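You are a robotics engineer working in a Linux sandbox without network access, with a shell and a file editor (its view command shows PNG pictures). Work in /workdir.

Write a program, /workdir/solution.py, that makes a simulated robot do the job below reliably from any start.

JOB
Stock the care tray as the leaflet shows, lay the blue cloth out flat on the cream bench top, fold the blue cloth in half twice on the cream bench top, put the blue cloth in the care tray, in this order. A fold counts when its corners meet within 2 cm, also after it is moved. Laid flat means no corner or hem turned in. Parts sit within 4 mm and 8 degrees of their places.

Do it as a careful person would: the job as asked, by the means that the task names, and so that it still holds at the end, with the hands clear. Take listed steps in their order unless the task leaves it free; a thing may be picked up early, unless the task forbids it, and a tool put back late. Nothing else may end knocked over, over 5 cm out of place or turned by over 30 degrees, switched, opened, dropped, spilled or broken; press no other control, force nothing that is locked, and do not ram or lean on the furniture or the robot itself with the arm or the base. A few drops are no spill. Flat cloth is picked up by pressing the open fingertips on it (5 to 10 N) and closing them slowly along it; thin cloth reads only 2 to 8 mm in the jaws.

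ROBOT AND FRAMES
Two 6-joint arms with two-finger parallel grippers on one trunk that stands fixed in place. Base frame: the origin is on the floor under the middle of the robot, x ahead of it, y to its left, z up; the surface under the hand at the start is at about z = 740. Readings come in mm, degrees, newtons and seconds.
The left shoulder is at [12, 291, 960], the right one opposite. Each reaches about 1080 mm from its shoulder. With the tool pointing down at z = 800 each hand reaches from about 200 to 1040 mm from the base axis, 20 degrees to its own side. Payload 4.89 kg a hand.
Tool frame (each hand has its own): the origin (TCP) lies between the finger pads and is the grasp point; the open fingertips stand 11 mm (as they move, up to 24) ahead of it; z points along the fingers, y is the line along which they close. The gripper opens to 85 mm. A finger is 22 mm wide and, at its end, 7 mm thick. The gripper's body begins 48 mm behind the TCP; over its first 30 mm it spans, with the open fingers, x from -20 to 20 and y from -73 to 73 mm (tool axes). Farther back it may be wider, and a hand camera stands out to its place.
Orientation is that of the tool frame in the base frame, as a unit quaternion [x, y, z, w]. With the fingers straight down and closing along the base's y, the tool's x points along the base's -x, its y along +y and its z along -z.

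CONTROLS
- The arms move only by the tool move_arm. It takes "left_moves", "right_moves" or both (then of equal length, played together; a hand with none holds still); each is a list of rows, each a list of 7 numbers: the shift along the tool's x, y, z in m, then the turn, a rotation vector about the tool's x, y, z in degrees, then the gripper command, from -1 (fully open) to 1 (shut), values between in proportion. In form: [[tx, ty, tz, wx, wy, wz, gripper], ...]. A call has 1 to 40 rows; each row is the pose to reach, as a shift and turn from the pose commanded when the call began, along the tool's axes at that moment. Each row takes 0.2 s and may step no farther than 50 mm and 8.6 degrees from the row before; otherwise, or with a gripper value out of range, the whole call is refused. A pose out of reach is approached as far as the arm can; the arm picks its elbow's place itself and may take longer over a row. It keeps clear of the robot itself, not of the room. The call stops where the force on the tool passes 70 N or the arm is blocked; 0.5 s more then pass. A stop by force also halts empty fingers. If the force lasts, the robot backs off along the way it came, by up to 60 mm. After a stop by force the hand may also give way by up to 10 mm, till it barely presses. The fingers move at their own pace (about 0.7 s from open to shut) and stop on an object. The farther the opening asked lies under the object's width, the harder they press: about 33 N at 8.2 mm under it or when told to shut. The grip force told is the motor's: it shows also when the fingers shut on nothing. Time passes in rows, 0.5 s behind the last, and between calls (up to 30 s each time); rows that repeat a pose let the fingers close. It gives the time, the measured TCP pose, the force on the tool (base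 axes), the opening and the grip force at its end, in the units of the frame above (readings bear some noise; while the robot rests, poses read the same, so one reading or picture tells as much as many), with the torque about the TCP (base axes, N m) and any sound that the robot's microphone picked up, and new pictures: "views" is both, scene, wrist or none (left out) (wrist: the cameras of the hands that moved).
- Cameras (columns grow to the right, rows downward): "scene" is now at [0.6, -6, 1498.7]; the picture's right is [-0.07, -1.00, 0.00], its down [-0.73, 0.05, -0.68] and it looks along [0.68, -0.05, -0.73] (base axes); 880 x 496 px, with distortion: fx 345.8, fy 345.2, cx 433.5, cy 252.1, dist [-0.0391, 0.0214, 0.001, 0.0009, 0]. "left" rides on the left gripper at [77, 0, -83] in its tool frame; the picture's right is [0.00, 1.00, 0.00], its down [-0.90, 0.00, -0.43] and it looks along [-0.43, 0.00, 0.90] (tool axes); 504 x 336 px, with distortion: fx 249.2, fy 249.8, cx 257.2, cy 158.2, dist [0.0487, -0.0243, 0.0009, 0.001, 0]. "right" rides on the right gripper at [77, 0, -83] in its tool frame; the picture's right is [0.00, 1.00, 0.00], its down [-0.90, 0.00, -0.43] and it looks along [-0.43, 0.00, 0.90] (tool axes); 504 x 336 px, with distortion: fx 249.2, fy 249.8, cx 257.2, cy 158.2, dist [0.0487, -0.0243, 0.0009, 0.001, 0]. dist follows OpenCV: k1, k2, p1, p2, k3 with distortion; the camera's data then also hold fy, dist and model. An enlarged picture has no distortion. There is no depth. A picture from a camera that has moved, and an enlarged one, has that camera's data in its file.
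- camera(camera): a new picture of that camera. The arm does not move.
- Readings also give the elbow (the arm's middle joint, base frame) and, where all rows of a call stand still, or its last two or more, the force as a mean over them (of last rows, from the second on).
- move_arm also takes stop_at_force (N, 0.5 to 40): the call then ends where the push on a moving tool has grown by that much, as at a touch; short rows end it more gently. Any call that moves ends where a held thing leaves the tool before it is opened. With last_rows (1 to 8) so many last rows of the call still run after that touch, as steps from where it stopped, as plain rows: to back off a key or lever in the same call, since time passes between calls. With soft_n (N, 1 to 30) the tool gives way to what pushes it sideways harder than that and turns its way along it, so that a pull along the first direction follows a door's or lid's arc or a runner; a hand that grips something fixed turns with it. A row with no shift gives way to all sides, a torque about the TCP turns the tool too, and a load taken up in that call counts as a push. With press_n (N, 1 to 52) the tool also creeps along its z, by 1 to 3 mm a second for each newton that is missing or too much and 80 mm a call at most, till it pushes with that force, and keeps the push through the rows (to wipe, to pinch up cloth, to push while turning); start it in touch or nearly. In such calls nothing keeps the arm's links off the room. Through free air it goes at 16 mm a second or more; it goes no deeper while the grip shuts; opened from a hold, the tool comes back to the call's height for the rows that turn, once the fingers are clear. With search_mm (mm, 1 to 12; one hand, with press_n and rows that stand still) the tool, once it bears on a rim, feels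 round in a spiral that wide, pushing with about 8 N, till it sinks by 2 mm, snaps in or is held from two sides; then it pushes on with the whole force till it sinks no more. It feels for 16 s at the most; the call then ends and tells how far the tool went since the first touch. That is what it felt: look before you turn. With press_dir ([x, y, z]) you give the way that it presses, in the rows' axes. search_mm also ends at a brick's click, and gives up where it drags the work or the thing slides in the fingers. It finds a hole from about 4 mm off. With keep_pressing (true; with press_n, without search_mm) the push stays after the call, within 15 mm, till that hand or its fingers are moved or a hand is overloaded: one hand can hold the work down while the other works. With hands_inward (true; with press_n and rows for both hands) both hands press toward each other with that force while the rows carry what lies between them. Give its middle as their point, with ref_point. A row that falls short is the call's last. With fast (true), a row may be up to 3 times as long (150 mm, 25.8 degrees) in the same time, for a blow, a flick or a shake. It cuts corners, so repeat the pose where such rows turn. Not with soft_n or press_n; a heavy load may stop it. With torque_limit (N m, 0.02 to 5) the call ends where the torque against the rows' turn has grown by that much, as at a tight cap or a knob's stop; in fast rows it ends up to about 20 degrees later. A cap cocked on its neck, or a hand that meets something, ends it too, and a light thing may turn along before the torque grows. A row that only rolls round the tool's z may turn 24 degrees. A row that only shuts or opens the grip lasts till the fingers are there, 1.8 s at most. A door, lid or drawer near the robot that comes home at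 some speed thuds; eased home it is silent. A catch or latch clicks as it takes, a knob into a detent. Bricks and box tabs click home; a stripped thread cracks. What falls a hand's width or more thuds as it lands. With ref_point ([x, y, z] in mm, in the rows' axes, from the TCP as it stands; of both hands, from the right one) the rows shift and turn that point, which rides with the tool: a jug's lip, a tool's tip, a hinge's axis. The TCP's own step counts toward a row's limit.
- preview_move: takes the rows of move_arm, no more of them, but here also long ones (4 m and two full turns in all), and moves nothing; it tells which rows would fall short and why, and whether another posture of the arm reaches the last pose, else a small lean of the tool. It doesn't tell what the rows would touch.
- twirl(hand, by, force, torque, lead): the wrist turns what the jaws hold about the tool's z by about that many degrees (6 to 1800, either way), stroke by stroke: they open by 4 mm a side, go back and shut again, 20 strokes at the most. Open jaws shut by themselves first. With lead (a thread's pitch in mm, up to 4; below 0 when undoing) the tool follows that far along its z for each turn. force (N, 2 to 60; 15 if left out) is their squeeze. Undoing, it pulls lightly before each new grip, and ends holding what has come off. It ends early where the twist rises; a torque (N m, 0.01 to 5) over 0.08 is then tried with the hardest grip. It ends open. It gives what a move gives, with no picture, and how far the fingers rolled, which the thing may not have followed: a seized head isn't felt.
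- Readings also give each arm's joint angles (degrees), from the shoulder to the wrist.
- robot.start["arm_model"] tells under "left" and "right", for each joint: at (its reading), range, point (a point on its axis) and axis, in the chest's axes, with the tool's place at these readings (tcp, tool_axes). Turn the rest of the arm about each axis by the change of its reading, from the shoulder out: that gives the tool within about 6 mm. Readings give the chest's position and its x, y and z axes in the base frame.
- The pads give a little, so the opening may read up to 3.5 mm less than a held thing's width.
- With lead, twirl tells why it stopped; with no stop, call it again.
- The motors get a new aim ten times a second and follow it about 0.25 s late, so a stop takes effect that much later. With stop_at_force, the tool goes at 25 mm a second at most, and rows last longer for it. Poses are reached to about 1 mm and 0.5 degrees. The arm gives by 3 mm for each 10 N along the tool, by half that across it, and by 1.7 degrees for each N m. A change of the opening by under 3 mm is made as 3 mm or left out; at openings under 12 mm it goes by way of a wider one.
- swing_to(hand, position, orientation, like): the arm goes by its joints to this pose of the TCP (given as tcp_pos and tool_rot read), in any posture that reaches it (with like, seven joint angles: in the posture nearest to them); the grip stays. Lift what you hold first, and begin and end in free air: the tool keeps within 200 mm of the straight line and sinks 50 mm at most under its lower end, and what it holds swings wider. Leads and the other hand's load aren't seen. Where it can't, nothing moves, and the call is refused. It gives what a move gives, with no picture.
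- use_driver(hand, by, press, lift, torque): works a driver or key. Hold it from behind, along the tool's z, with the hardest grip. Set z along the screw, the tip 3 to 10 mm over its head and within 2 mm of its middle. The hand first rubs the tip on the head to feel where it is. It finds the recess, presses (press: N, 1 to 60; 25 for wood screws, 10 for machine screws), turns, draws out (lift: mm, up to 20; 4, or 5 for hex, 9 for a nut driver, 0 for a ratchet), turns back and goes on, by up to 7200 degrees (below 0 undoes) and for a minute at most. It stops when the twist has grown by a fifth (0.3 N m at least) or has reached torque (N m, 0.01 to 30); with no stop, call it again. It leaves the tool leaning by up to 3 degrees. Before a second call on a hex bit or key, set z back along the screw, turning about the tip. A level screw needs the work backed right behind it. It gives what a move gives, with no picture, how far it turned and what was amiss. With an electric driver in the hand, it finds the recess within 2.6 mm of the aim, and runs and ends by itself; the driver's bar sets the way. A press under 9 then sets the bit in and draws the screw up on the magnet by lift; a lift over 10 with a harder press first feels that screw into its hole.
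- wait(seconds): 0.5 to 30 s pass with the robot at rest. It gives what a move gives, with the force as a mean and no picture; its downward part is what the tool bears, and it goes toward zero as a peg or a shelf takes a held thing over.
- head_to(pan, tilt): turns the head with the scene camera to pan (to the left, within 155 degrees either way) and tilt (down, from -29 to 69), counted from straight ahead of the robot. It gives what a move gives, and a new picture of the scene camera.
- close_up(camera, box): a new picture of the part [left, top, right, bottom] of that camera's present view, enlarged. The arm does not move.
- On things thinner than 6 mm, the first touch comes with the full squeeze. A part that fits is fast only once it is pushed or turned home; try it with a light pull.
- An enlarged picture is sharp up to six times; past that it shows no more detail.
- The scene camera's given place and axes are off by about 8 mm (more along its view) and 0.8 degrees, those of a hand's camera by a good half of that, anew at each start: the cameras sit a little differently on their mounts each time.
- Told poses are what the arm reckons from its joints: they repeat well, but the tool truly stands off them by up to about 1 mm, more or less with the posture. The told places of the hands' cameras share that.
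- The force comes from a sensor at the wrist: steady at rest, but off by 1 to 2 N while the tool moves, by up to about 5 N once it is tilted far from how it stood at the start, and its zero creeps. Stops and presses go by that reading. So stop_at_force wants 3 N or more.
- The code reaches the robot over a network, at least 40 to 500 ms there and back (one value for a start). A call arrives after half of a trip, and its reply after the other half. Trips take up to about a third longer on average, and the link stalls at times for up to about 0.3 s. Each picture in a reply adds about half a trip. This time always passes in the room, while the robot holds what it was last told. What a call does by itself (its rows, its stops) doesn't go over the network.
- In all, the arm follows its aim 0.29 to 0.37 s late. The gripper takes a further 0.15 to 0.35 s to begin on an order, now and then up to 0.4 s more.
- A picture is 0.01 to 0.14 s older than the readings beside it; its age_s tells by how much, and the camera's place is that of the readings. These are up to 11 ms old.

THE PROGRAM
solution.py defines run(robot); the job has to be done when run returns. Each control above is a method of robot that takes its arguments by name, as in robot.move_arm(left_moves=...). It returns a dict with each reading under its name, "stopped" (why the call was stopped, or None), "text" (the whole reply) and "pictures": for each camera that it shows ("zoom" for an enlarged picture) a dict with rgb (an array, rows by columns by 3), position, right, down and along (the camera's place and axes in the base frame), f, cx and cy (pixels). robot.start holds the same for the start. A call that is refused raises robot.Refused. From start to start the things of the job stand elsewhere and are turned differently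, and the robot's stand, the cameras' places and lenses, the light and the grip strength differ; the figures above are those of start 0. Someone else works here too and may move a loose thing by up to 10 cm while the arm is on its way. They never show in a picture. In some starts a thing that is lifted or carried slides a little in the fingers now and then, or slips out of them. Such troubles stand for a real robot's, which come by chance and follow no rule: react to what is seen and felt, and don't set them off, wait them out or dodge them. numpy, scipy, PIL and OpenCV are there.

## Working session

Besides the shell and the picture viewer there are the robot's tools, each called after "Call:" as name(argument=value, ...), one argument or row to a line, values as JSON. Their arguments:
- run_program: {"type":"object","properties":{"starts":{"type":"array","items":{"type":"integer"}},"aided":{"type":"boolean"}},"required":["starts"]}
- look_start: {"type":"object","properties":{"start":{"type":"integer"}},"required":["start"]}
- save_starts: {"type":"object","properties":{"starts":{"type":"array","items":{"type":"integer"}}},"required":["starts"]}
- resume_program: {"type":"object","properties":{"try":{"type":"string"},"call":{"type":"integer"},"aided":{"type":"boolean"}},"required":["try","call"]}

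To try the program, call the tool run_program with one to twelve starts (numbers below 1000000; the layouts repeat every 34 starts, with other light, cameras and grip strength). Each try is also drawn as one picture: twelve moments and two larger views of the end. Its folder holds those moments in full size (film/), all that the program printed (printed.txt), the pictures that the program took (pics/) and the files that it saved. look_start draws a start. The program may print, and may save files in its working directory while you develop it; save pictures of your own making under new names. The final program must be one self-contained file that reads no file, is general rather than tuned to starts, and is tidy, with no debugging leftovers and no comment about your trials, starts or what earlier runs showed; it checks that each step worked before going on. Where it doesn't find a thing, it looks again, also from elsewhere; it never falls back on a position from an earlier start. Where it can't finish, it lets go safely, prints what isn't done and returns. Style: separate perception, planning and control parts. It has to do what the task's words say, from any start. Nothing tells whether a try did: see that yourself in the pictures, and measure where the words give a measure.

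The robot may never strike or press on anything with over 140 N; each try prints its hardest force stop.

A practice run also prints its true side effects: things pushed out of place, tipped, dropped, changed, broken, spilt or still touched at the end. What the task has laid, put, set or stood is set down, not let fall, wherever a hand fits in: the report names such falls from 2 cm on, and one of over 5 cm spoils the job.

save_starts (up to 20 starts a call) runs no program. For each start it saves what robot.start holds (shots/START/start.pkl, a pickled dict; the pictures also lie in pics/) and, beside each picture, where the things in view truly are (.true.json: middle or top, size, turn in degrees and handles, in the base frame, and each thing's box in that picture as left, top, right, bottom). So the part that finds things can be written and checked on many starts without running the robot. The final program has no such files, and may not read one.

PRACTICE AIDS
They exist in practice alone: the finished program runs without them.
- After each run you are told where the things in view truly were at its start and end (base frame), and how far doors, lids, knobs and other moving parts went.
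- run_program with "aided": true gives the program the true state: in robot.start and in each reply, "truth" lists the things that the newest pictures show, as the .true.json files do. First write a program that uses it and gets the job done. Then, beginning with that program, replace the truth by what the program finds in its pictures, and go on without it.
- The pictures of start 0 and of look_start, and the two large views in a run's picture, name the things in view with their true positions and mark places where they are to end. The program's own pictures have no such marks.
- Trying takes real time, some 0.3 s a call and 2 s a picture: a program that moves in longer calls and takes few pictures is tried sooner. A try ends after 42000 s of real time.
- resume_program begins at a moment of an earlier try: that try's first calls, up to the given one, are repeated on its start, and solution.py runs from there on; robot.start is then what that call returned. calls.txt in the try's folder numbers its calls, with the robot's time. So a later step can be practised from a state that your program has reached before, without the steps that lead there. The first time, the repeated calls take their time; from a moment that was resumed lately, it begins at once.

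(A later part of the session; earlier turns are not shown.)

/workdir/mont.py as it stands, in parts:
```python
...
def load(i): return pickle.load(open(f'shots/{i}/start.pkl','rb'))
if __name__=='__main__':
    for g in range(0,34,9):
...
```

```bash
cd /workdir; python3 - <<'E'
import json,pickle
for i in list(range(22,34))+[5]:
    t=json.load(open(f'/workdir/shots/{i}/pics/000_scene.true.json'))['things']
    s=pickle.load(open(f'shots/{i}/start.pkl','rb'))
    d={}
    for o in t:
        d.setdefault(o['name'],o)
    f=lambda n:('%4d,%4d'%tuple(d[n]['centre'][:2]) if n in d else '   none  ')
    print('%2d'%i,'tray',f('care tray'),'%4d'%d['care tray']['yaw'],'|',f('worktop oil bottle'),'|',f('wood soap bottle'),'|',f('beeswax jar'),'|',f('touch-up stick'),'|',f('touch-up pen'),'| cl',f('blue cloth'),'bench',d.get('cream bench top',{}).get('top'), s['head pan, tilt'], len(t))
print(t)
for i in range(34):
    s=pickle.load(open(f'shots/{i}/start.pkl','rb'))
    p=s['pictures']
    print(i,s['left_tcp_pos'],s['left_tool_rot'],s['right_tcp_pos'],s['right_tool_rot'],p['scene']['f'],p['left']['f'],p['right']['f'],p['scene']['position'], p['scene']['rgb'].shape)
E
```

```text
22 tray  620, -55  -92 |  656,-374 |  616,-313 |  785,-132 |  877,-283 |  837,  94 | cl  666, 302 bench None [6.9, 46.3] 8
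23 tray  715,-145  -91 |  835,-386 |  723,-399 |  670,-497 |  594,-420 |  968,  -9 | cl  733, 216 bench [930.0, 0.0, 740.0] [-1.2, 45.2] 9
24 tray  663,-136  -90 |  873,-234 |  587,-331 |  851,-425 |  835, -55 |  831,-166 | cl  761, 163 bench [880.0, 0.0, 740.0] [-2.7, 47.6] 9
25 tray  720,-110  -96 |  812,-433 |  628,-344 |  700,-380 |  955,-417 |  875,  -9 | cl  812, 202 bench [930.0, 50.0, 740.0] [2.4, 45.5] 9
26 tray  655,-142  -89 |  637,-401 |  529,-493 |  710,-389 |  946,-110 |  870,-128 | cl  697, 176 bench [880.0, 0.0, 740.0] [-1.2, 45.1] 9
27 tray  670, -28   94 |  865, -66 |  703,-324 |  881,-274 |  840,-147 |  826,  17 | cl  782, 367 bench [930.0, 150.0, 740.0] [9.8, 46.1] 9
28 tray  705,-130  -98 |  932,-103 |  662,-366 |  900,-301 |  748,-340 |  968, -14 | cl  724, 268 bench [930.0, 50.0, 740.0] [0.8, 36.1] 9
29 tray  678, -56  -87 |  907,-111 |  769,-424 |  581,-305 |  737,-323 |  898,  64 | cl  705, 289 bench [880.0, 100.0, 740.0] [6.6, 46.1] 9
30 tray  624,-238  -90 |  542,-503 |  891,-323 |  835,-494 |  870,-175 |  829,-209 | cl  683,  48 bench [880.0, -100.0, 740.0] [-5.5, 46.6] 9
31 tray  691,-191  -85 |  662,-422 |  878,-443 |  776,-506 |  908,-235 |  985,-131 | cl  808,  96 bench [930.0, -50.0, 740.0] [-5.9, 47.0] 9
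32 tray  630,-137  -86 |  671,-550 |  791, -14 |  724,-435 |  826,-206 |  893,  -1 | cl  710, 195 bench [880.0, 0.0, 740.0] [-2.2, 47.3] 9
33 tray  628,-160  -89 |  840,-249 |  844,-174 |  649,-440 |  923,-396 |  915,-101 | cl  719, 216 bench [880.0, 0.0, 740.0] [-1.9, 46.0] 9
 5 tray  641,-109   94 |  837,-325 |  842,-204 |  608,-474 |  729,-373 |  857,  44 | cl  648, 224 bench [880.0, 50.0, 740.0] [5.5, 48.4] 10
[{'name': 'care tray', 'centre': [641.0, -109.0, 760.0], 'size': [310.0, 224.0, 40.0], 'yaw': 94.0, 'tilt': 0, 'foot_top_z': [740.0, 780.0], 'box': [443, 222, 582, 305]}, {'name': 'worktop oil bottle', 'centre': [837.0, -325.0, 793.0], 'size': [40.0, 40.0, 106.0], 'yaw': 130.0, 'tilt': 0, 'foot_top_z': [740.0, 846.0], 'box': [577, 186, 600, 222]}, {'name': 'wood soap bottle', 'centre': [842.0, -204.0, 789.0], 'size': [32.0, 32.0, 98.0], 'yaw': 120.0, 'tilt': 0, 'foot_top_z': [740.0, 838.0], 'box': [535, 184, 552, 217]}, {'name': 'beeswax jar', 'centre': [608.0, -474.0, 766.0], 'size': [48.0, 48.0, 52.0], 'yaw': 176.0, 'tilt': 0, 'foot_top_z': [740.0, 792.0], 'box': [651, 268, 682, 297]}, {'name': 'touch-up stick', 'centre': [729.0, -373.0, 775.0], 'size': [21.0, 21.0, 70.0], 'yaw': 6.0, 'tilt': 0, 'foot_top_z': [740.0, 810.0], 'box': [605, 227, 623, 251]}, {'name': 'touch-up pen', 'centre': [857.0, 44.0, 776.0], 'size': [14.0, 14.0, 72.0], 'yaw': -121.0, 'tilt': 0, 'foot_top_z': [740.0, 812.0], 'box': [450, 183, 456, 205]}, {'name': 'blue cloth', 'centre': [648.0, 224.0, 760.0], 'corners': [[657.0, 347.0, 743.0], [645.0, 92.0, 776.0], [715.0, 99.0, 741.0], [688.0, 323.0, 742.0]], 'top_z': 816.0, 'own_corners': [[657.0, 347.0, 743.0], [669.0, 245.0, 741.0], [715.0, 99.0, 741.0], [623.0, 270.0, 785.0]], 'lies_open': 0.2, 'box': [331, 225, 431, 266]}, {'name': 'cream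 bench top', 'top': [880.0, 50.0, 740.0], 'size': [1280.0, 780.0], 'yaw': -90.0}, {'name': 'care tray', 'top': [644.0, -155.0, 746.0], 'size': [198.0, 204.0], 'yaw': 94.0}, {'name': 'care kit leaflet', 'centre': [1036.0, -197.0, 873.0], 'size': [420.0, 193.0, 265.0], 'yaw': -104.0, 'tilt': 0, 'foot_top_z': [740.0, 1005.0], 'box': [461, 70, 632, 205]}]
0 [552.6, 92.9, 1040.7] [0.0, 1.0, 0.0, 0.001] [485.9, -345.4, 1033.8] [-0.002, 1.0, 0.001, 0.0] 345.8 249.2 249.2 [ 6.0000e-01 -6.0000e+00  1.4987e+03] (496, 880, 3)
1 [541.4, 145.5, 1005.1] [0.0, 1.0, 0.0, 0.0] [616.4, -302.8, 1046.2] [0.0, 1.0, 0.001, 0.0] 405.4 249.2 249.2 [   1.6   -2.4 1499.9] (496, 880, 3)
2 [624.4, 333.1, 1093.2] [-0.001, 1.0, 0.0, 0.001] [654.2, -226.3, 1020.4] [0.001, 1.0, 0.0, 0.0] 394.1 249.2 249.2 [-8.000e-01  9.100e+00  1.497e+03] (496, 880, 3)
3 [521.8, 295.7, 1042.0] [0.0, 1.0, 0.0, 0.0] [540.2, -150.4, 1073.2] [0.0, 1.0, 0.0, 0.0] 335.0 249.2 249.2 [   1.7    3.3 1499.9] (496, 880, 3)
4 [632.5, 362.1, 991.3] [0.0, 1.0, 0.0, 0.0] [531.6, -177.9, 1049.3] [0.0, 1.0, 0.0, 0.0] 384.3 249.2 249.2 [1.2000e+00 6.2000e+00 1.4995e+03] (496, 880, 3)
5 [636.2, 209.4, 1072.8] [-0.001, 1.0, 0.0, 0.0] [653.3, -295.3, 1048.4] [0.0, 1.0, 0.0, 0.0] 401.3 249.2 249.2 [   2.2    8.7 1492.6] (496, 880, 3)
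6 [665.9, 173.5, 1027.9] [-0.001, 1.0, 0.0, 0.001] [639.2, -292.5, 985.5] [0.0, 1.0, 0.0, 0.0] 392.9 249.2 249.2 [   3.4    3.1 1503. ] (496, 880, 3)
7 [553.2, 90.8, 1083.3] [0.0, 1.0, 0.0, 0.0] [538.2, -433.7, 1061.2] [0.0, 1.0, 0.0, -0.001] 317.9 249.2 249.2 [   2.7   -4.1 1501.8] (496, 880, 3)
8 [549.3, 108.7, 1065.5] [0.0, 1.0, 0.0, 0.0] [633.4, -347.7, 1047.3] [0.0, 1.0, 0.0, -0.001] 369.2 249.2 249.2 [   1.7   -6.6 1500.4] (496, 880, 3)
9 [662.0, 285.1, 1048.1] [0.0, 1.0, 0.0, 0.0] [526.5, -192.0, 1032.1] [0.0, 1.0, 0.0, 0.0] 376.7 249.2 249.2 [1.2000e+00 6.4000e+00 1.4995e+03] (496, 880, 3)
10 [708.8, 269.6, 1009.2] [0.0, 1.0, 0.0, 0.0] [534.3, -169.8, 1083.8] [0.0, 1.0, 0.0, 0.0] 316.4 249.2 249.2 [  -1.5    9.4 1495.9] (496, 880, 3)
11 [589.7, 261.4, 1064.7] [0.0, 1.0, 0.0, 0.0] [533.4, -174.3, 1092.7] [0.001, 1.0, 0.0, -0.001] 352.8 249.2 249.2 [1.3000e+00 9.7000e+00 1.5003e+03] (496, 880, 3)
12 [600.8, 131.1, 1007.6] [-0.001, 1.0, 0.0, 0.001] [651.6, -381.2, 1012.6] [0.0, 1.0, -0.001, 0.001] 339.4 249.2 249.2 [   3.6   -6.3 1503.6] (496, 880, 3)
13 [600.3, 190.8, 984.6] [0.0, 1.0, 0.0, 0.0] [619.7, -222.9, 1017.1] [0.0, 1.0, 0.0, 0.0] 312.3 249.2 249.2 [   2.3    4.5 1501.1] (496, 880, 3)
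14 [617.4, 200.0, 1057.8] [0.0, 1.0, 0.0, 0.0] [512.2, -353.4, 1057.0] [0.0, 1.0, 0.0, 0.0] 361.7 249.2 249.2 [-5.0000e-01 -1.0100e+01  1.4976e+03] (496, 880, 3)
15 [484.5, 479.7, 1065.5] [-0.001, 1.0, 0.0, 0.0] [558.9, 40.7, 1067.5] [-0.001, 1.0, 0.001, 0.002] 351.7 249.2 249.2 [  -3.    13.8 1494.7] (496, 880, 3)
16 [667.1, 229.0, 1052.5] [0.0, 1.0, 0.001, 0.001] [656.2, -294.0, 1070.4] [0.0, 1.0, 0.0, 0.0] 426.8 249.2 249.2 [   2.2    5.7 1501.1] (496, 880, 3)
17 [645.2, 247.4, 1086.0] [0.0, 1.0, 0.0, 0.0] [679.4, -212.8, 1012.6] [0.0, 1.0, 0.0, 0.0] 412.0 249.2 249.2 [1.1e+00 1.0e+01 1.5e+03] (496, 880, 3)
18 [659.5, 290.7, 1087.9] [0.0, 1.0, 0.0, 0.0] [416.5, -576.2, 1094.3] [0.0, 1.0, 0.0, 0.0] 313.5 249.2 249.2 [1.2000e+00 5.9000e+00 1.4995e+03] (496, 880, 3)
19 [644.0, 253.6, 1054.2] [0.0, 1.0, 0.0, 0.0] [657.2, -337.0, 987.5] [0.0, 1.0, 0.0, 0.0] 342.1 249.2 249.2 [1.4000e+00 6.5000e+00 1.4999e+03] (496, 880, 3)
20 [656.6, 268.8, 1003.4] [0.0, 1.0, 0.0, 0.0] [589.3, -259.9, 1082.3] [0.0, 1.0, 0.001, 0.001] 429.5 249.2 249.2 [1.000e-01 7.400e+00 1.498e+03] (496, 880, 3)
21 [528.6, 186.6, 1091.9] [0.0, 1.0, 0.0, 0.0] [546.8, -358.1, 1024.5] [0.0, 1.0, 0.0, -0.001] 367.3 249.2 249.2 [   3.3   -3.3 1502.7] (496, 880, 3)
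22 [618.4, 337.2, 1014.6] [0.0, 1.0, 0.0, 0.0] [538.7, -155.5, 1020.6] [0.0, 1.0, 0.0, 0.001] 356.9 249.2 249.2 [8.0000e-01 1.0500e+01 1.4996e+03] (496, 880, 3)
23 [682.6, 263.5, 1053.8] [0.0, 1.0, 0.0, 0.0] [518.1, -211.7, 1061.5] [-0.001, 1.0, 0.001, -0.001] 421.4 249.2 249.2 [   2.6   -1.8 1501.4] (496, 880, 3)
24 [553.0, 243.1, 1093.0] [0.0, 1.0, 0.0, 0.0] [591.8, -293.5, 1069.4] [0.0, 1.0, 0.0, 0.0] 379.0 249.2 249.2 [   0.    -4.1 1497.7] (496, 880, 3)
25 [593.1, 248.5, 1019.7] [0.0, 1.0, 0.0, 0.0] [388.4, -620.4, 1049.2] [0.0, 1.0, 0.0, 0.0] 414.1 249.2 249.2 [   2.1    3.7 1500.8] (496, 880, 3)
26 [655.0, 298.0, 1050.1] [-0.001, 1.0, 0.0, 0.0] [698.7, -273.4, 990.6] [0.0, 1.0, 0.0, 0.0] 327.7 249.2 249.2 [   2.6   -1.8 1501.5] (496, 880, 3)
27 [572.5, 280.4, 1036.7] [-0.001, 1.0, 0.0, 0.0] [683.2, -168.9, 1008.5] [0.0, 1.0, 0.0, 0.001] 310.2 249.2 249.2 [4.0e-01 1.5e+01 1.5e+03] (496, 880, 3)
28 [528.8, 186.4, 1038.3] [0.0, 1.0, 0.0, 0.0] [504.6, -244.4, 1084.2] [0.0, 1.0, 0.0, 0.0] 390.9 249.2 249.2 [9.9000e+00 1.3000e+00 1.5159e+03] (496, 880, 3)
29 [693.4, 361.4, 1007.3] [-0.001, 1.0, 0.0, 0.0] [516.8, -215.8, 1075.3] [0.0, 1.0, 0.0, -0.001] 373.3 249.2 249.2 [1.1e+00 1.0e+01 1.5e+03] (496, 880, 3)
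30 [571.4, 188.6, 994.5] [-0.001, 1.0, 0.0, 0.001] [590.7, -352.2, 1017.1] [0.0, 1.0, 0.0, 0.0] 402.8 249.2 249.2 [ 7.0000e-01 -8.4000e+00  1.4992e+03] (496, 880, 3)
31 [531.8, 176.3, 1082.6] [0.0, 1.0, 0.0, 0.0] [555.6, -306.4, 1044.4] [-0.001, 1.0, 0.0, 0.0] 391.4 249.2 249.2 [ 4.0000e-01 -8.9000e+00  1.4985e+03] (496, 880, 3)
32 [574.5, 308.1, 1018.0] [0.0, 1.0, 0.0, 0.0] [647.0, -326.3, 1012.0] [-0.001, 1.0, 0.0, -0.001] 336.8 249.2 249.2 [ 4.0000e-01 -3.3000e+00  1.4981e+03] (496, 880, 3)
33 [588.5, 153.0, 1068.8] [-0.001, 1.0, -0.001, 0.001] [657.8, -271.0, 1057.0] [0.0, 1.0, 0.0, 0.0] 350.2 249.2 249.2 [   1.8   -3.  1500.1] (496, 880, 3)
```

View /workdir/v/m27.png

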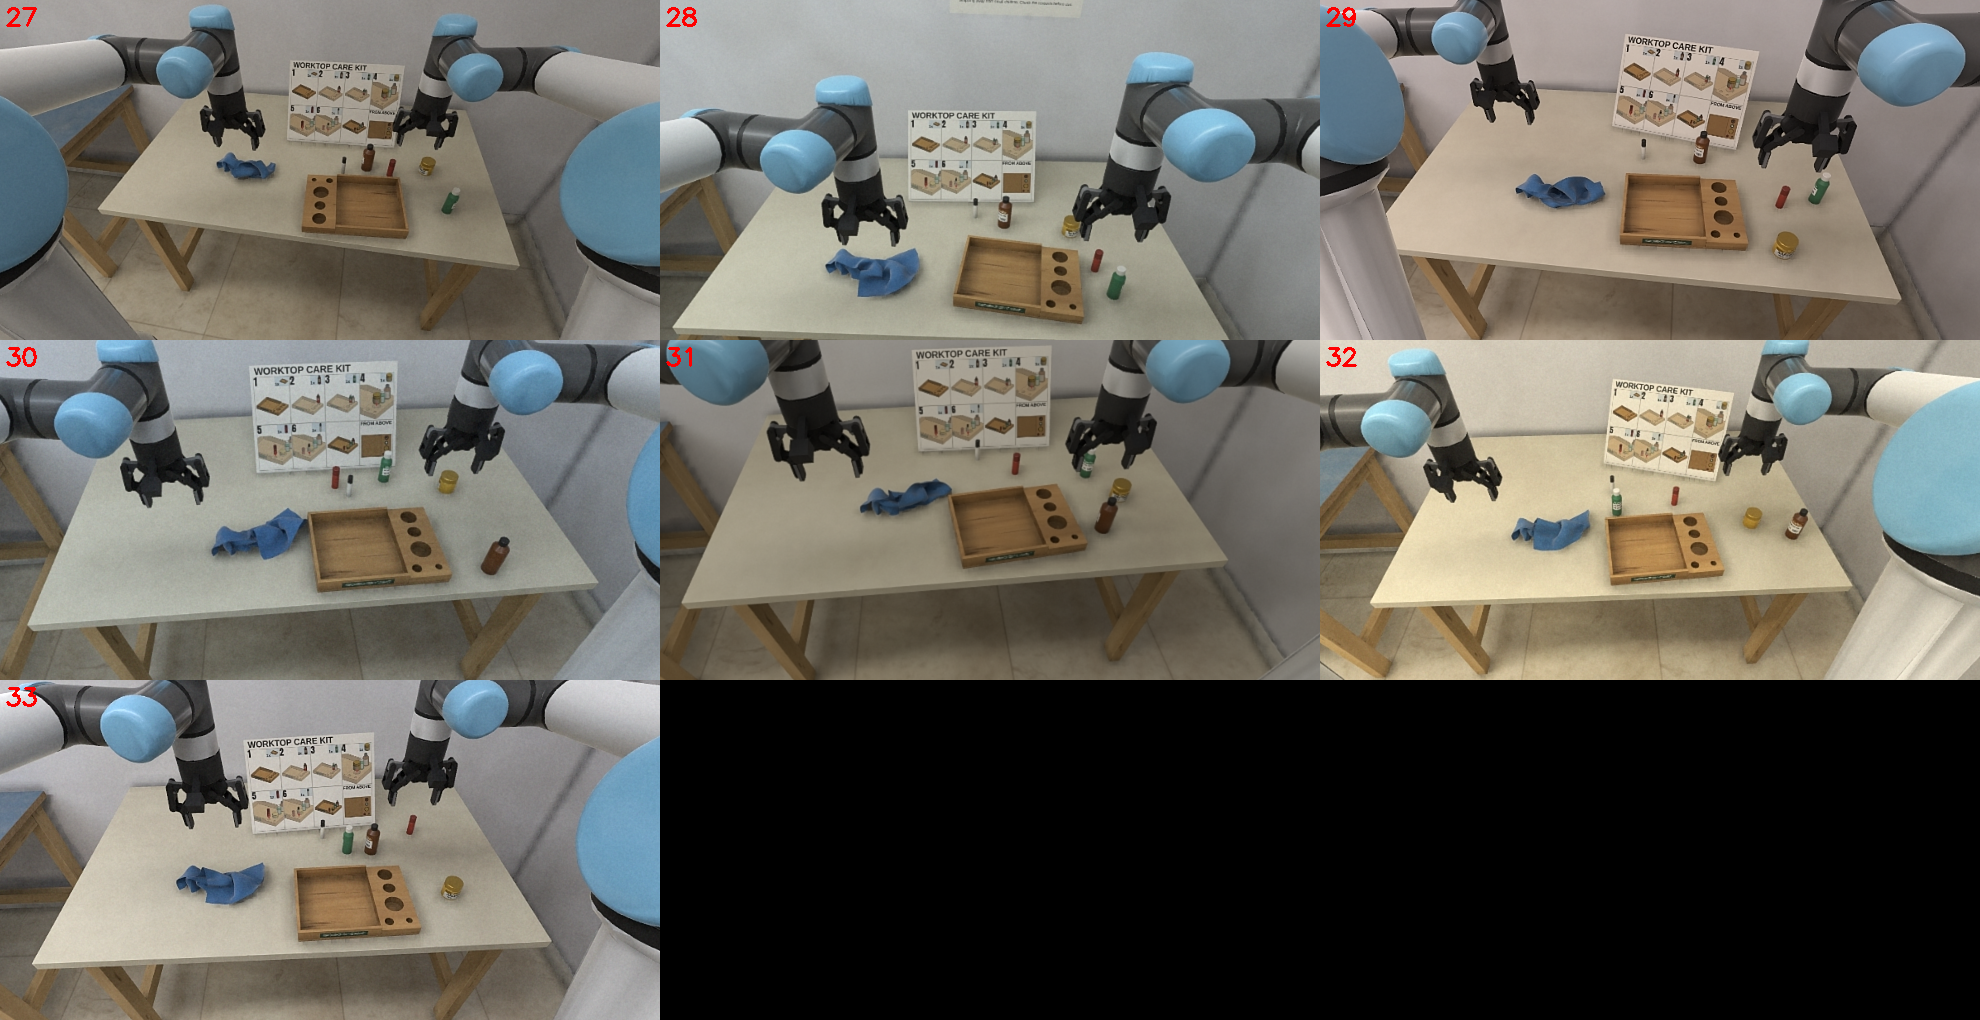

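```bash
cd /workdir; cat > solution.py <<'E'
import numpy as np, cv2, pickle, time
def run(robot):
    t=time.time()
    r=robot.close_up(camera='scene',box=[395,95,545,208]); print(r['text'], time.time()-t); print({k:(v if k!='rgb' else v.shape) for k,v in r['pictures']['zoom'].items()})
    r=robot.close_up(camera='scene',box=[400,100,475,160])
    r=robot.close_up(camera='scene',box=[465,105,540,165])
    r=robot.close_up(camera='scene',box=[400,145,475,205])
    r=robot.close_up(camera='scene',box=[460,150,535,210])
    r=robot.close_up(camera='scene',box=[345,220,450,295])
    r=robot.close_up(camera='scene',box=[440,190,650,310])
    r=robot.close_up(camera='left',box=[160,115,325,235]);print({k:(v if k!='rgb' else v.shape) for k,v in r['pictures']['zoom'].items()})
    r=robot.close_up(camera='right',box=[210,115,450,275])
    r=robot.close_up(camera='right',box=[0,0,504,336]);print({k:(v if k!='rgb' else v.shape) for k,v in r['pictures']['zoom'].items()})
    r=robot.close_up(camera='scene',box=[0,0,880,496]);print({k:(v if k!='rgb' else v.shape) for k,v in r['pictures']['zoom'].items()})
    print(time.time()-t)
    r=robot.head_to(pan=0,tilt=5)
    print(r['text'])
    print(r.get('truth'))
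    r=robot.close_up(camera='scene',box=[330,150,550,320])
    r=robot.head_to(pan=70,tilt=30)
    r=robot.head_to(pan=-70,tilt=30)
    print(dir(robot))
E
```

```text
(no output)
```

Call:
run_program(
  starts=[0],
  aided=true,
)

```text
start 0: the program ran to its end; ended at 10 s after 15 calls; force stops 0; side effects: none; picture: runs/003_start0/film.png
truly, at the start (base frame, mm): care tray middle [657.0, -250.0, 760.0], turned -94.0 degrees; worktop oil bottle middle [721.0, -503.0, 793.0], turned 64.0 degrees; wood soap bottle middle [525.0, -538.0, 789.0], turned -122.0 degrees; beeswax jar middle [616.0, -499.0, 766.0], turned 174.0 degrees; touch-up stick middle [866.0, -277.0, 775.0], turned 145.0 degrees; touch-up pen middle [886.0, -156.0, 776.0], turned -83.0 degrees; blue cloth middle [673.0, 76.0, 758.0], its own corners [[610.0, 171.0, 741.0], [649.0, 75.0, 741.0], [789.0, 17.0, 741.0], [631.0, 72.0, 782.0]], 20% lying open; cream bench top top [880.0, -100.0, 740.0], turned -90.0 degrees; care tray top [661.0, -204.0, 746.0], turned -94.0 degrees
truly, at the end (base frame, mm): care tray middle [657.0, -250.0, 760.0], turned -94.0 degrees; worktop oil bottle middle [721.0, -503.0, 793.0], turned 64.0 degrees; wood soap bottle middle [525.0, -538.0, 789.0], turned -122.0 degrees; beeswax jar middle [616.0, -499.0, 766.0], turned 174.0 degrees; touch-up stick middle [866.0, -277.0, 775.0], turned 145.0 degrees; touch-up pen middle [886.0, -156.0, 776.0], turned -83.0 degrees; blue cloth middle [673.0, 76.0, 758.0], its own corners [[610.0, 171.0, 741.0], [649.0, 75.0, 741.0], [789.0, 17.0, 741.0], [631.0, 72.0, 782.0]], 20% lying open; cream bench top top [880.0, -100.0, 740.0], turned -90.0 degrees; care tray top [661.0,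 -204.0, 746.0], turned -94.0 degrees
left_tool_rot: [0.0, 1.0, 0.0, 0.001]
left_ft_force: [-0.2, 0.1, 0.3]
left_torque: [-0.01, -0.04, 0.0]
left_opening: 85.2
left_grip_force: 0.1
left_joint angles: [20.5, 12.9, 0.0, 90.6, 103.6, 90.0, 20.5]
left_elbow: [146.0, 379.9, 1374.0]
right_tcp_pos: [485.8, -345.6, 1033.7]
right_tool_rot: [-0.002, 1.0, 0.001, 0.0]
right_ft_force: [0.1, 0.1, 0.0]
right_torque: [-0.01, 0.02, 0.0]
right_opening: 85.2
right_grip_force: 0.0
right_joint angles: [-8.2, -9.1, 0.0, 114.5, 105.4, 89.9, -8.4]
right_elbow: [-5.0, -403.1, 1380.0]
chest position: [0.1, -0.0, 960.2]
chest axes: [[1.0, 0.0, 0.0], [0.0, 1.0, 0.0], [0.0, 0.0, 1.0]]
head pan, tilt: [0.1, 5.1]
[{'name': 'care tray', 'centre': [657.0, -250.0, 760.0], 'size': [310.0, 224.0, 40.0], 'yaw': -94.0, 'tilt': 0, 'foot_top_z': [740.0, 780.0]}, {'name': 'worktop oil bottle', 'centre': [721.0, -503.0, 793.0], 'size': [40.0, 40.0, 106.0], 'yaw': 64.0, 'tilt': 0, 'foot_top_z': [740.0, 846.0]}, {'name': 'wood soap bottle', 'centre': [525.0, -538.0, 789.0], 'size': [32.0, 32.0, 98.0], 'yaw': -122.0, 'tilt': 0, 'foot_top_z': [740.0, 838.0]}, {'name': 'beeswax jar', 'centre': [616.0, -499.0, 766.0], 'size': [48.0, 48.0, 52.0], 'yaw': 174.0, 'tilt': 0, 'foot_top_z': [740.0, 792.0]}, {'name': 'touch-up stick', 'centre': [866.0, -277.0, 775.0], 'size': [21.0, 21.0, 70.0], 'yaw': 145.0, 'tilt': 0, 'foot_top_z': [740.0, 810.0]}, {'name': 'touch-up pen', 'centre': [886.0, -156.0, 776.0], 'size': [14.0, 14.0, 72.0], 'yaw': -83.0, 'tilt': 0, 'foot_top_z': [740.0, 812.0]}, {'name': 'blue cloth', 'centre': [673.0, 76.0, 758.0], 'corners': [[610.0, 171.0, 741.0], [742.0, -46.0, 756.0], [789.0, 17.0, 741.0], [655.0, 175.0, 767.0]], 'top_z': 790.0, 'own_corners': [[610.0, 171.0, 741.0], [649.0, 75.0, 741.0], [789.0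, 17.0, 741.0], [631.0, 72.0, 782.0]], 'lies_open': 0.2}, {'name': 'cream bench top', 'top': [880.0, -100.0, 740.0], 'size': [1280.0, 780.0], 'yaw': -90.0}, {'name': 'care tray', 'top': [661.0, -204.0, 746.0], 'size': [198.0, 204.0], 'yaw': -94.0}]
['Refused', '__class__', '__copy__', '__deepcopy__', '__delattr__', '__dict__', '__dir__', '__doc__', '__eq__', '__firstlineno__', '__format__', '__ge__', '__getattr__', '__getattribute__', '__getstate__', '__gt__', '__hash__', '__init__', '__init_subclass__', '__le__', '__lt__', '__module__', '__ne__', '__new__', '__reduce__', '__reduce_ex__', '__repr__', '__setattr__', '__sizeof__', '__static_attributes__', '__str__', '__subclasshook__', '__weakref__', '_answer', '_n', 'start']
```

```bash
cd /workdir; ls runs runs/003_start0 runs/003_start0/*/; cat runs/003_start0/calls.txt; head -c 3500 runs/003_start0/printed.txt; grep -a "rgb" runs/003_start0/printed.txt
```

```text
runs:
003_start0

runs/003_start0:
calls.txt
film
film.png
pics
printed.txt
solution.py

runs/003_start0/film/:
00_0s.png
01_0s.png
02_5s.png
03_5s.png
04_5s.png
05_7s.png
06_7s.png
07_10s.png
08_10s.png
09_10s.png
10_10s.png
11_10s.png

runs/003_start0/pics/:
000_left.json
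000_left.png
000_right.json
000_right.png
000_scene.json
000_scene.png
001_zoom.json
001_zoom.png
002_zoom.json
002_zoom.png
003_zoom.json
003_zoom.png
004_zoom.json
004_zoom.png
005_zoom.json
005_zoom.png
006_zoom.json
006_zoom.png
007_zoom.json
007_zoom.png
008_zoom.json
008_zoom.png
009_zoom.json
009_zoom.png
010_zoom.json
010_zoom.png
011_zoom.json
011_zoom.png
012_scene.json
012_scene.png
013_zoom.json
013_zoom.png
014_scene.json
014_scene.png
015_scene.json
015_scene.png
1 0.1 s close_up
2 0.4 s close_up
3 0.7 s close_up
4 1.0 s close_up
5 1.2 s close_up
6 1.5 s close_up
7 1.8 s close_up
8 2.1 s close_up
9 2.4 s close_up
10 2.6 s close_up
11 2.9 s close_up
12 4.7 s head_to
13 5.0 s close_up
14 7.0 s head_to
15 10.0 s head_to
4.33 times; it has an f, cx and cy of its own 0.6053497791290283
{'position': array([ 6.0000e-01, -6.0000e+00,  1.4987e+03]), 'right': array([-0.069 , -0.9976,  0.    ]), 'down': array([-0.7289,  0.0504, -0.6827]), 'along': array([ 0.6811, -0.0471, -0.7307]), 'f': 1495.8, 'cx': 280.5, 'cy': 688.5, 'age_s': 0.052, 'rgb': (497, 880, 3)}
{'position': array([ 475.7,   93.3, 1124.9]), 'right': array([ 2.e-04,  1.e+00, -7.e-04]), 'down': array([9.021e-01, 1.000e-04, 4.317e-01]), 'along': array([ 4.317e-01, -8.000e-04, -9.021e-01]), 'f': 693.2, 'cx': 292.4, 'cy': 119.7, 'age_s': 0.052, 'rgb': (332, 504, 3)}
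{'position': array([ 409.1, -345.6, 1116.5]), 'right': array([-2.6e-03,  1.0e+00,  7.0e-04]), 'down': array([0.9021, 0.002 , 0.4316]), 'along': array([ 0.4316,  0.0018, -0.9021]), 'f': 250.6, 'cx': 258.0, 'cy': 156.5, 'age_s': 0.047, 'rgb': (332, 504, 3)}
{'position': array([ 6.0000e-01, -6.0000e+00,  1.4987e+03]), 'right': array([-0.069 , -0.9976,  0.    ]), 'down': array([-0.7289,  0.0504, -0.6828]), 'along': array([ 0.6811, -0.0471, -0.7306]), 'f': 341.1, 'cx': 435.4, 'cy': 253.4, 'age_s': 0.048, 'rgb': (497, 880, 3)}
5.940433740615845
clock: 4.7
left_tcp_pos: [552.6, 92.7, 1040.7]
left_tool_rot: [0.0, 1.0, 0.0, 0.001]
left_ft_force: [-0.2, 0.1, 0.3]
left_torque: [-0.01, -0.04, 0.0]
left_opening: 85.2
left_grip_force: 0.1
left_joint angles: [20.5, 12.9, 0.0, 90.6, 103.6, 90.0, 20.5]
left_elbow: [146.0, 379.9, 1374.0]
right_tcp_pos: [485.8, -345.6, 1033.7]
right_tool_rot: [-0.002, 1.0, 0.001, 0.0]
right_ft_force: [0.1, 0.1, 0.0]
right_torque: [-0.01, 0.02, 0.0]
right_opening: 85.2
right_grip_force: 0.0
right_joint angles: [-8.2, -9.1, 0.0, 114.5, 105.4, 89.9, -8.4]
right_elbow: [-5.0, -403.1, 1380.0]
chest position: [0.1, -0.0, 960.2]
chest axes: [[1.0, 0.0, 0.0], [0.0, 1.0, 0.0], [0.0, 0.0, 1.0]]
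head pan, tilt: [0.1, 5.1]
[{'name': 'care tray', 'centre': [657.0, -250.0, 760.0], 'size': [310.0, 224.0, 40.0], 'yaw': -94.0, 'tilt': 0, 'foot_top_z': [740.0, 780.0]}, {'name': 'worktop oil bottle', 'centre': [721.0, -503.0, 793.0], 'size': [40.0, 40.0, 106.0], 'yaw': 64.0, 'tilt': 0, 'foot_top_z': [740.0, 846.0]}, {'name': 'wood soap bottle', 'centre': [525.0, -538.0, 789.0], 'size': [32.0, 32.0, 98.0], 'yaw': -122.0, 'tilt': 0, 'foot_top_z': [740.0, 838.0]}, {'name': 'beeswax jar', 'centre': [616.0, -499.0, 766.0], 'size': [48.0, 48.0, 52.0], 'yaw': 174.0, 'tilt': 0, 'foot_top_z': [740.0, 792.0]}, {'name': 'touch-up stick', 'centre': [866.0, -277.0, 775.0], 'size': [21.0, 21.0, 70.0], 'yaw': 145.0, 'tilt': 0, 'foot_top_z': [740.0, 810.0]}, {'name': 'touch-up pen', 'centre': [886.0, -156.0, 776.0], 'size': [14.0, 14.0, 72.0], 'yaw': -83.0, 'tilt': 0, 'foot_top_z': [740.0, 812.0]}, {'name': 'blue cloth', 'centre': [673.0, 76.0, 758.0], 'corners': [[610.0, 171.0, 741.0], [742.0, -46.0, 756.0], [789.0, 17.0, 741.0], [655.0, 175.0, 767.0]], 'top_z': 790.0, 'own_corners': [[610.0, 171.0, 741.0], [649.0, 75.0, 741.0], [789.0, 17.0, 741.0], [631.0, 72.0, 782.0]], 'lies_open': 0.2}, {'name': 'cream bench top', 'top': [880.0, -100.0, 740.0], 'size': [1280.0, 780.0], 'yaw': -90.0}, {'name': 'care tray', 'top': [661.0, -204.0, 746.0], 'size': [198.0, 204.0], 'yaw': -94.0}]
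['Refused', '__class__', '__copy__', '__deepcopy__', '__delattr__', '__dict__', '__dir__', '__doc__', '__eq__', '__firstlineno__', '__format__', '__ge__', '__getattr__', '__getattribute__', '__getstate__', '__gt__', '__hash__', '__init__', '__init_subclass__', '__le__', '__lt__', '__m{'position': array([ 6.0000e-01, -6.0000e+00,  1.4987e+03]), 'right': array([-0.069 , -0.9976,  0.    ]), 'down': array([-0.7289,  0.0504, -0.6827]), 'along': array([ 0.6811, -0.0471, -0.7307]), 'f': 1495.8, 'cx': 280.5, 'cy': 688.5, 'age_s': 0.052, 'rgb': (497, 880, 3)}
{'position': array([ 475.7,   93.3, 1124.9]), 'right': array([ 2.e-04,  1.e+00, -7.e-04]), 'down': array([9.021e-01, 1.000e-04, 4.317e-01]), 'along': array([ 4.317e-01, -8.000e-04, -9.021e-01]), 'f': 693.2, 'cx': 292.4, 'cy': 119.7, 'age_s': 0.052, 'rgb': (332, 504, 3)}
{'position': array([ 409.1, -345.6, 1116.5]), 'right': array([-2.6e-03,  1.0e+00,  7.0e-04]), 'down': array([0.9021, 0.002 , 0.4316]), 'along': array([ 0.4316,  0.0018, -0.9021]), 'f': 250.6, 'cx': 258.0, 'cy': 156.5, 'age_s': 0.047, 'rgb': (332, 504, 3)}
{'position': array([ 6.0000e-01, -6.0000e+00,  1.4987e+03]), 'right': array([-0.069 , -0.9976,  0.    ]), 'down': array([-0.7289,  0.0504, -0.6828]), 'along': array([ 0.6811, -0.0471, -0.7306]), 'f': 341.1, 'cx': 435.4, 'cy': 253.4, 'age_s': 0.048, 'rgb': (497, 880, 3)}
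```

```bash
cd /workdir; cat > tile.py <<'E'
#!/usr/bin/env python3
import sys, cv2, numpy as np, os
def tile(files,out,cols=2,w=880,label=True):
    ims=[]
    for f in files:
        im=cv2.imread(f) if isinstance(f,str) else f
        im=cv2.resize(im,(w,int(im.shape[0]*w/im.shape[1])),interpolation=cv2.INTER_AREA if w<im.shape[1] else cv2.INTER_CUBIC)
        if label and isinstance(f,str): cv2.putText(im,os.path.basename(f)[:-4],(4,14),0,0.5,(0,0,255),1)
        ims.append(im)
    h=max(i.shape[0] for i in ims)
    ims=[np.vstack([i,np.zeros((h-i.shape[0],w,3),np.uint8)]) for i in ims]
    while len(ims)%cols: ims.append(np.zeros((h,w,3),np.uint8))
    cv2.imwrite(out,np.vstack([np.hstack(ims[r:r+cols]) for r in range(0,len(ims),cols)]))
if __name__=='__main__':
    tile(sys.argv[4:],sys.argv[1],int(sys.argv[2]),int(sys.argv[3]))
E
chmod +x tile.py; P=runs/003_start0/pics; ./tile.py v/a.png 2 880 $P/00[2-5]_zoom.png;  ./tile.py v/b.png 2 800 $P/00[6-9]_zoom.png $P/012_scene.png $P/013_zoom.png
```

```text
(no output)
```

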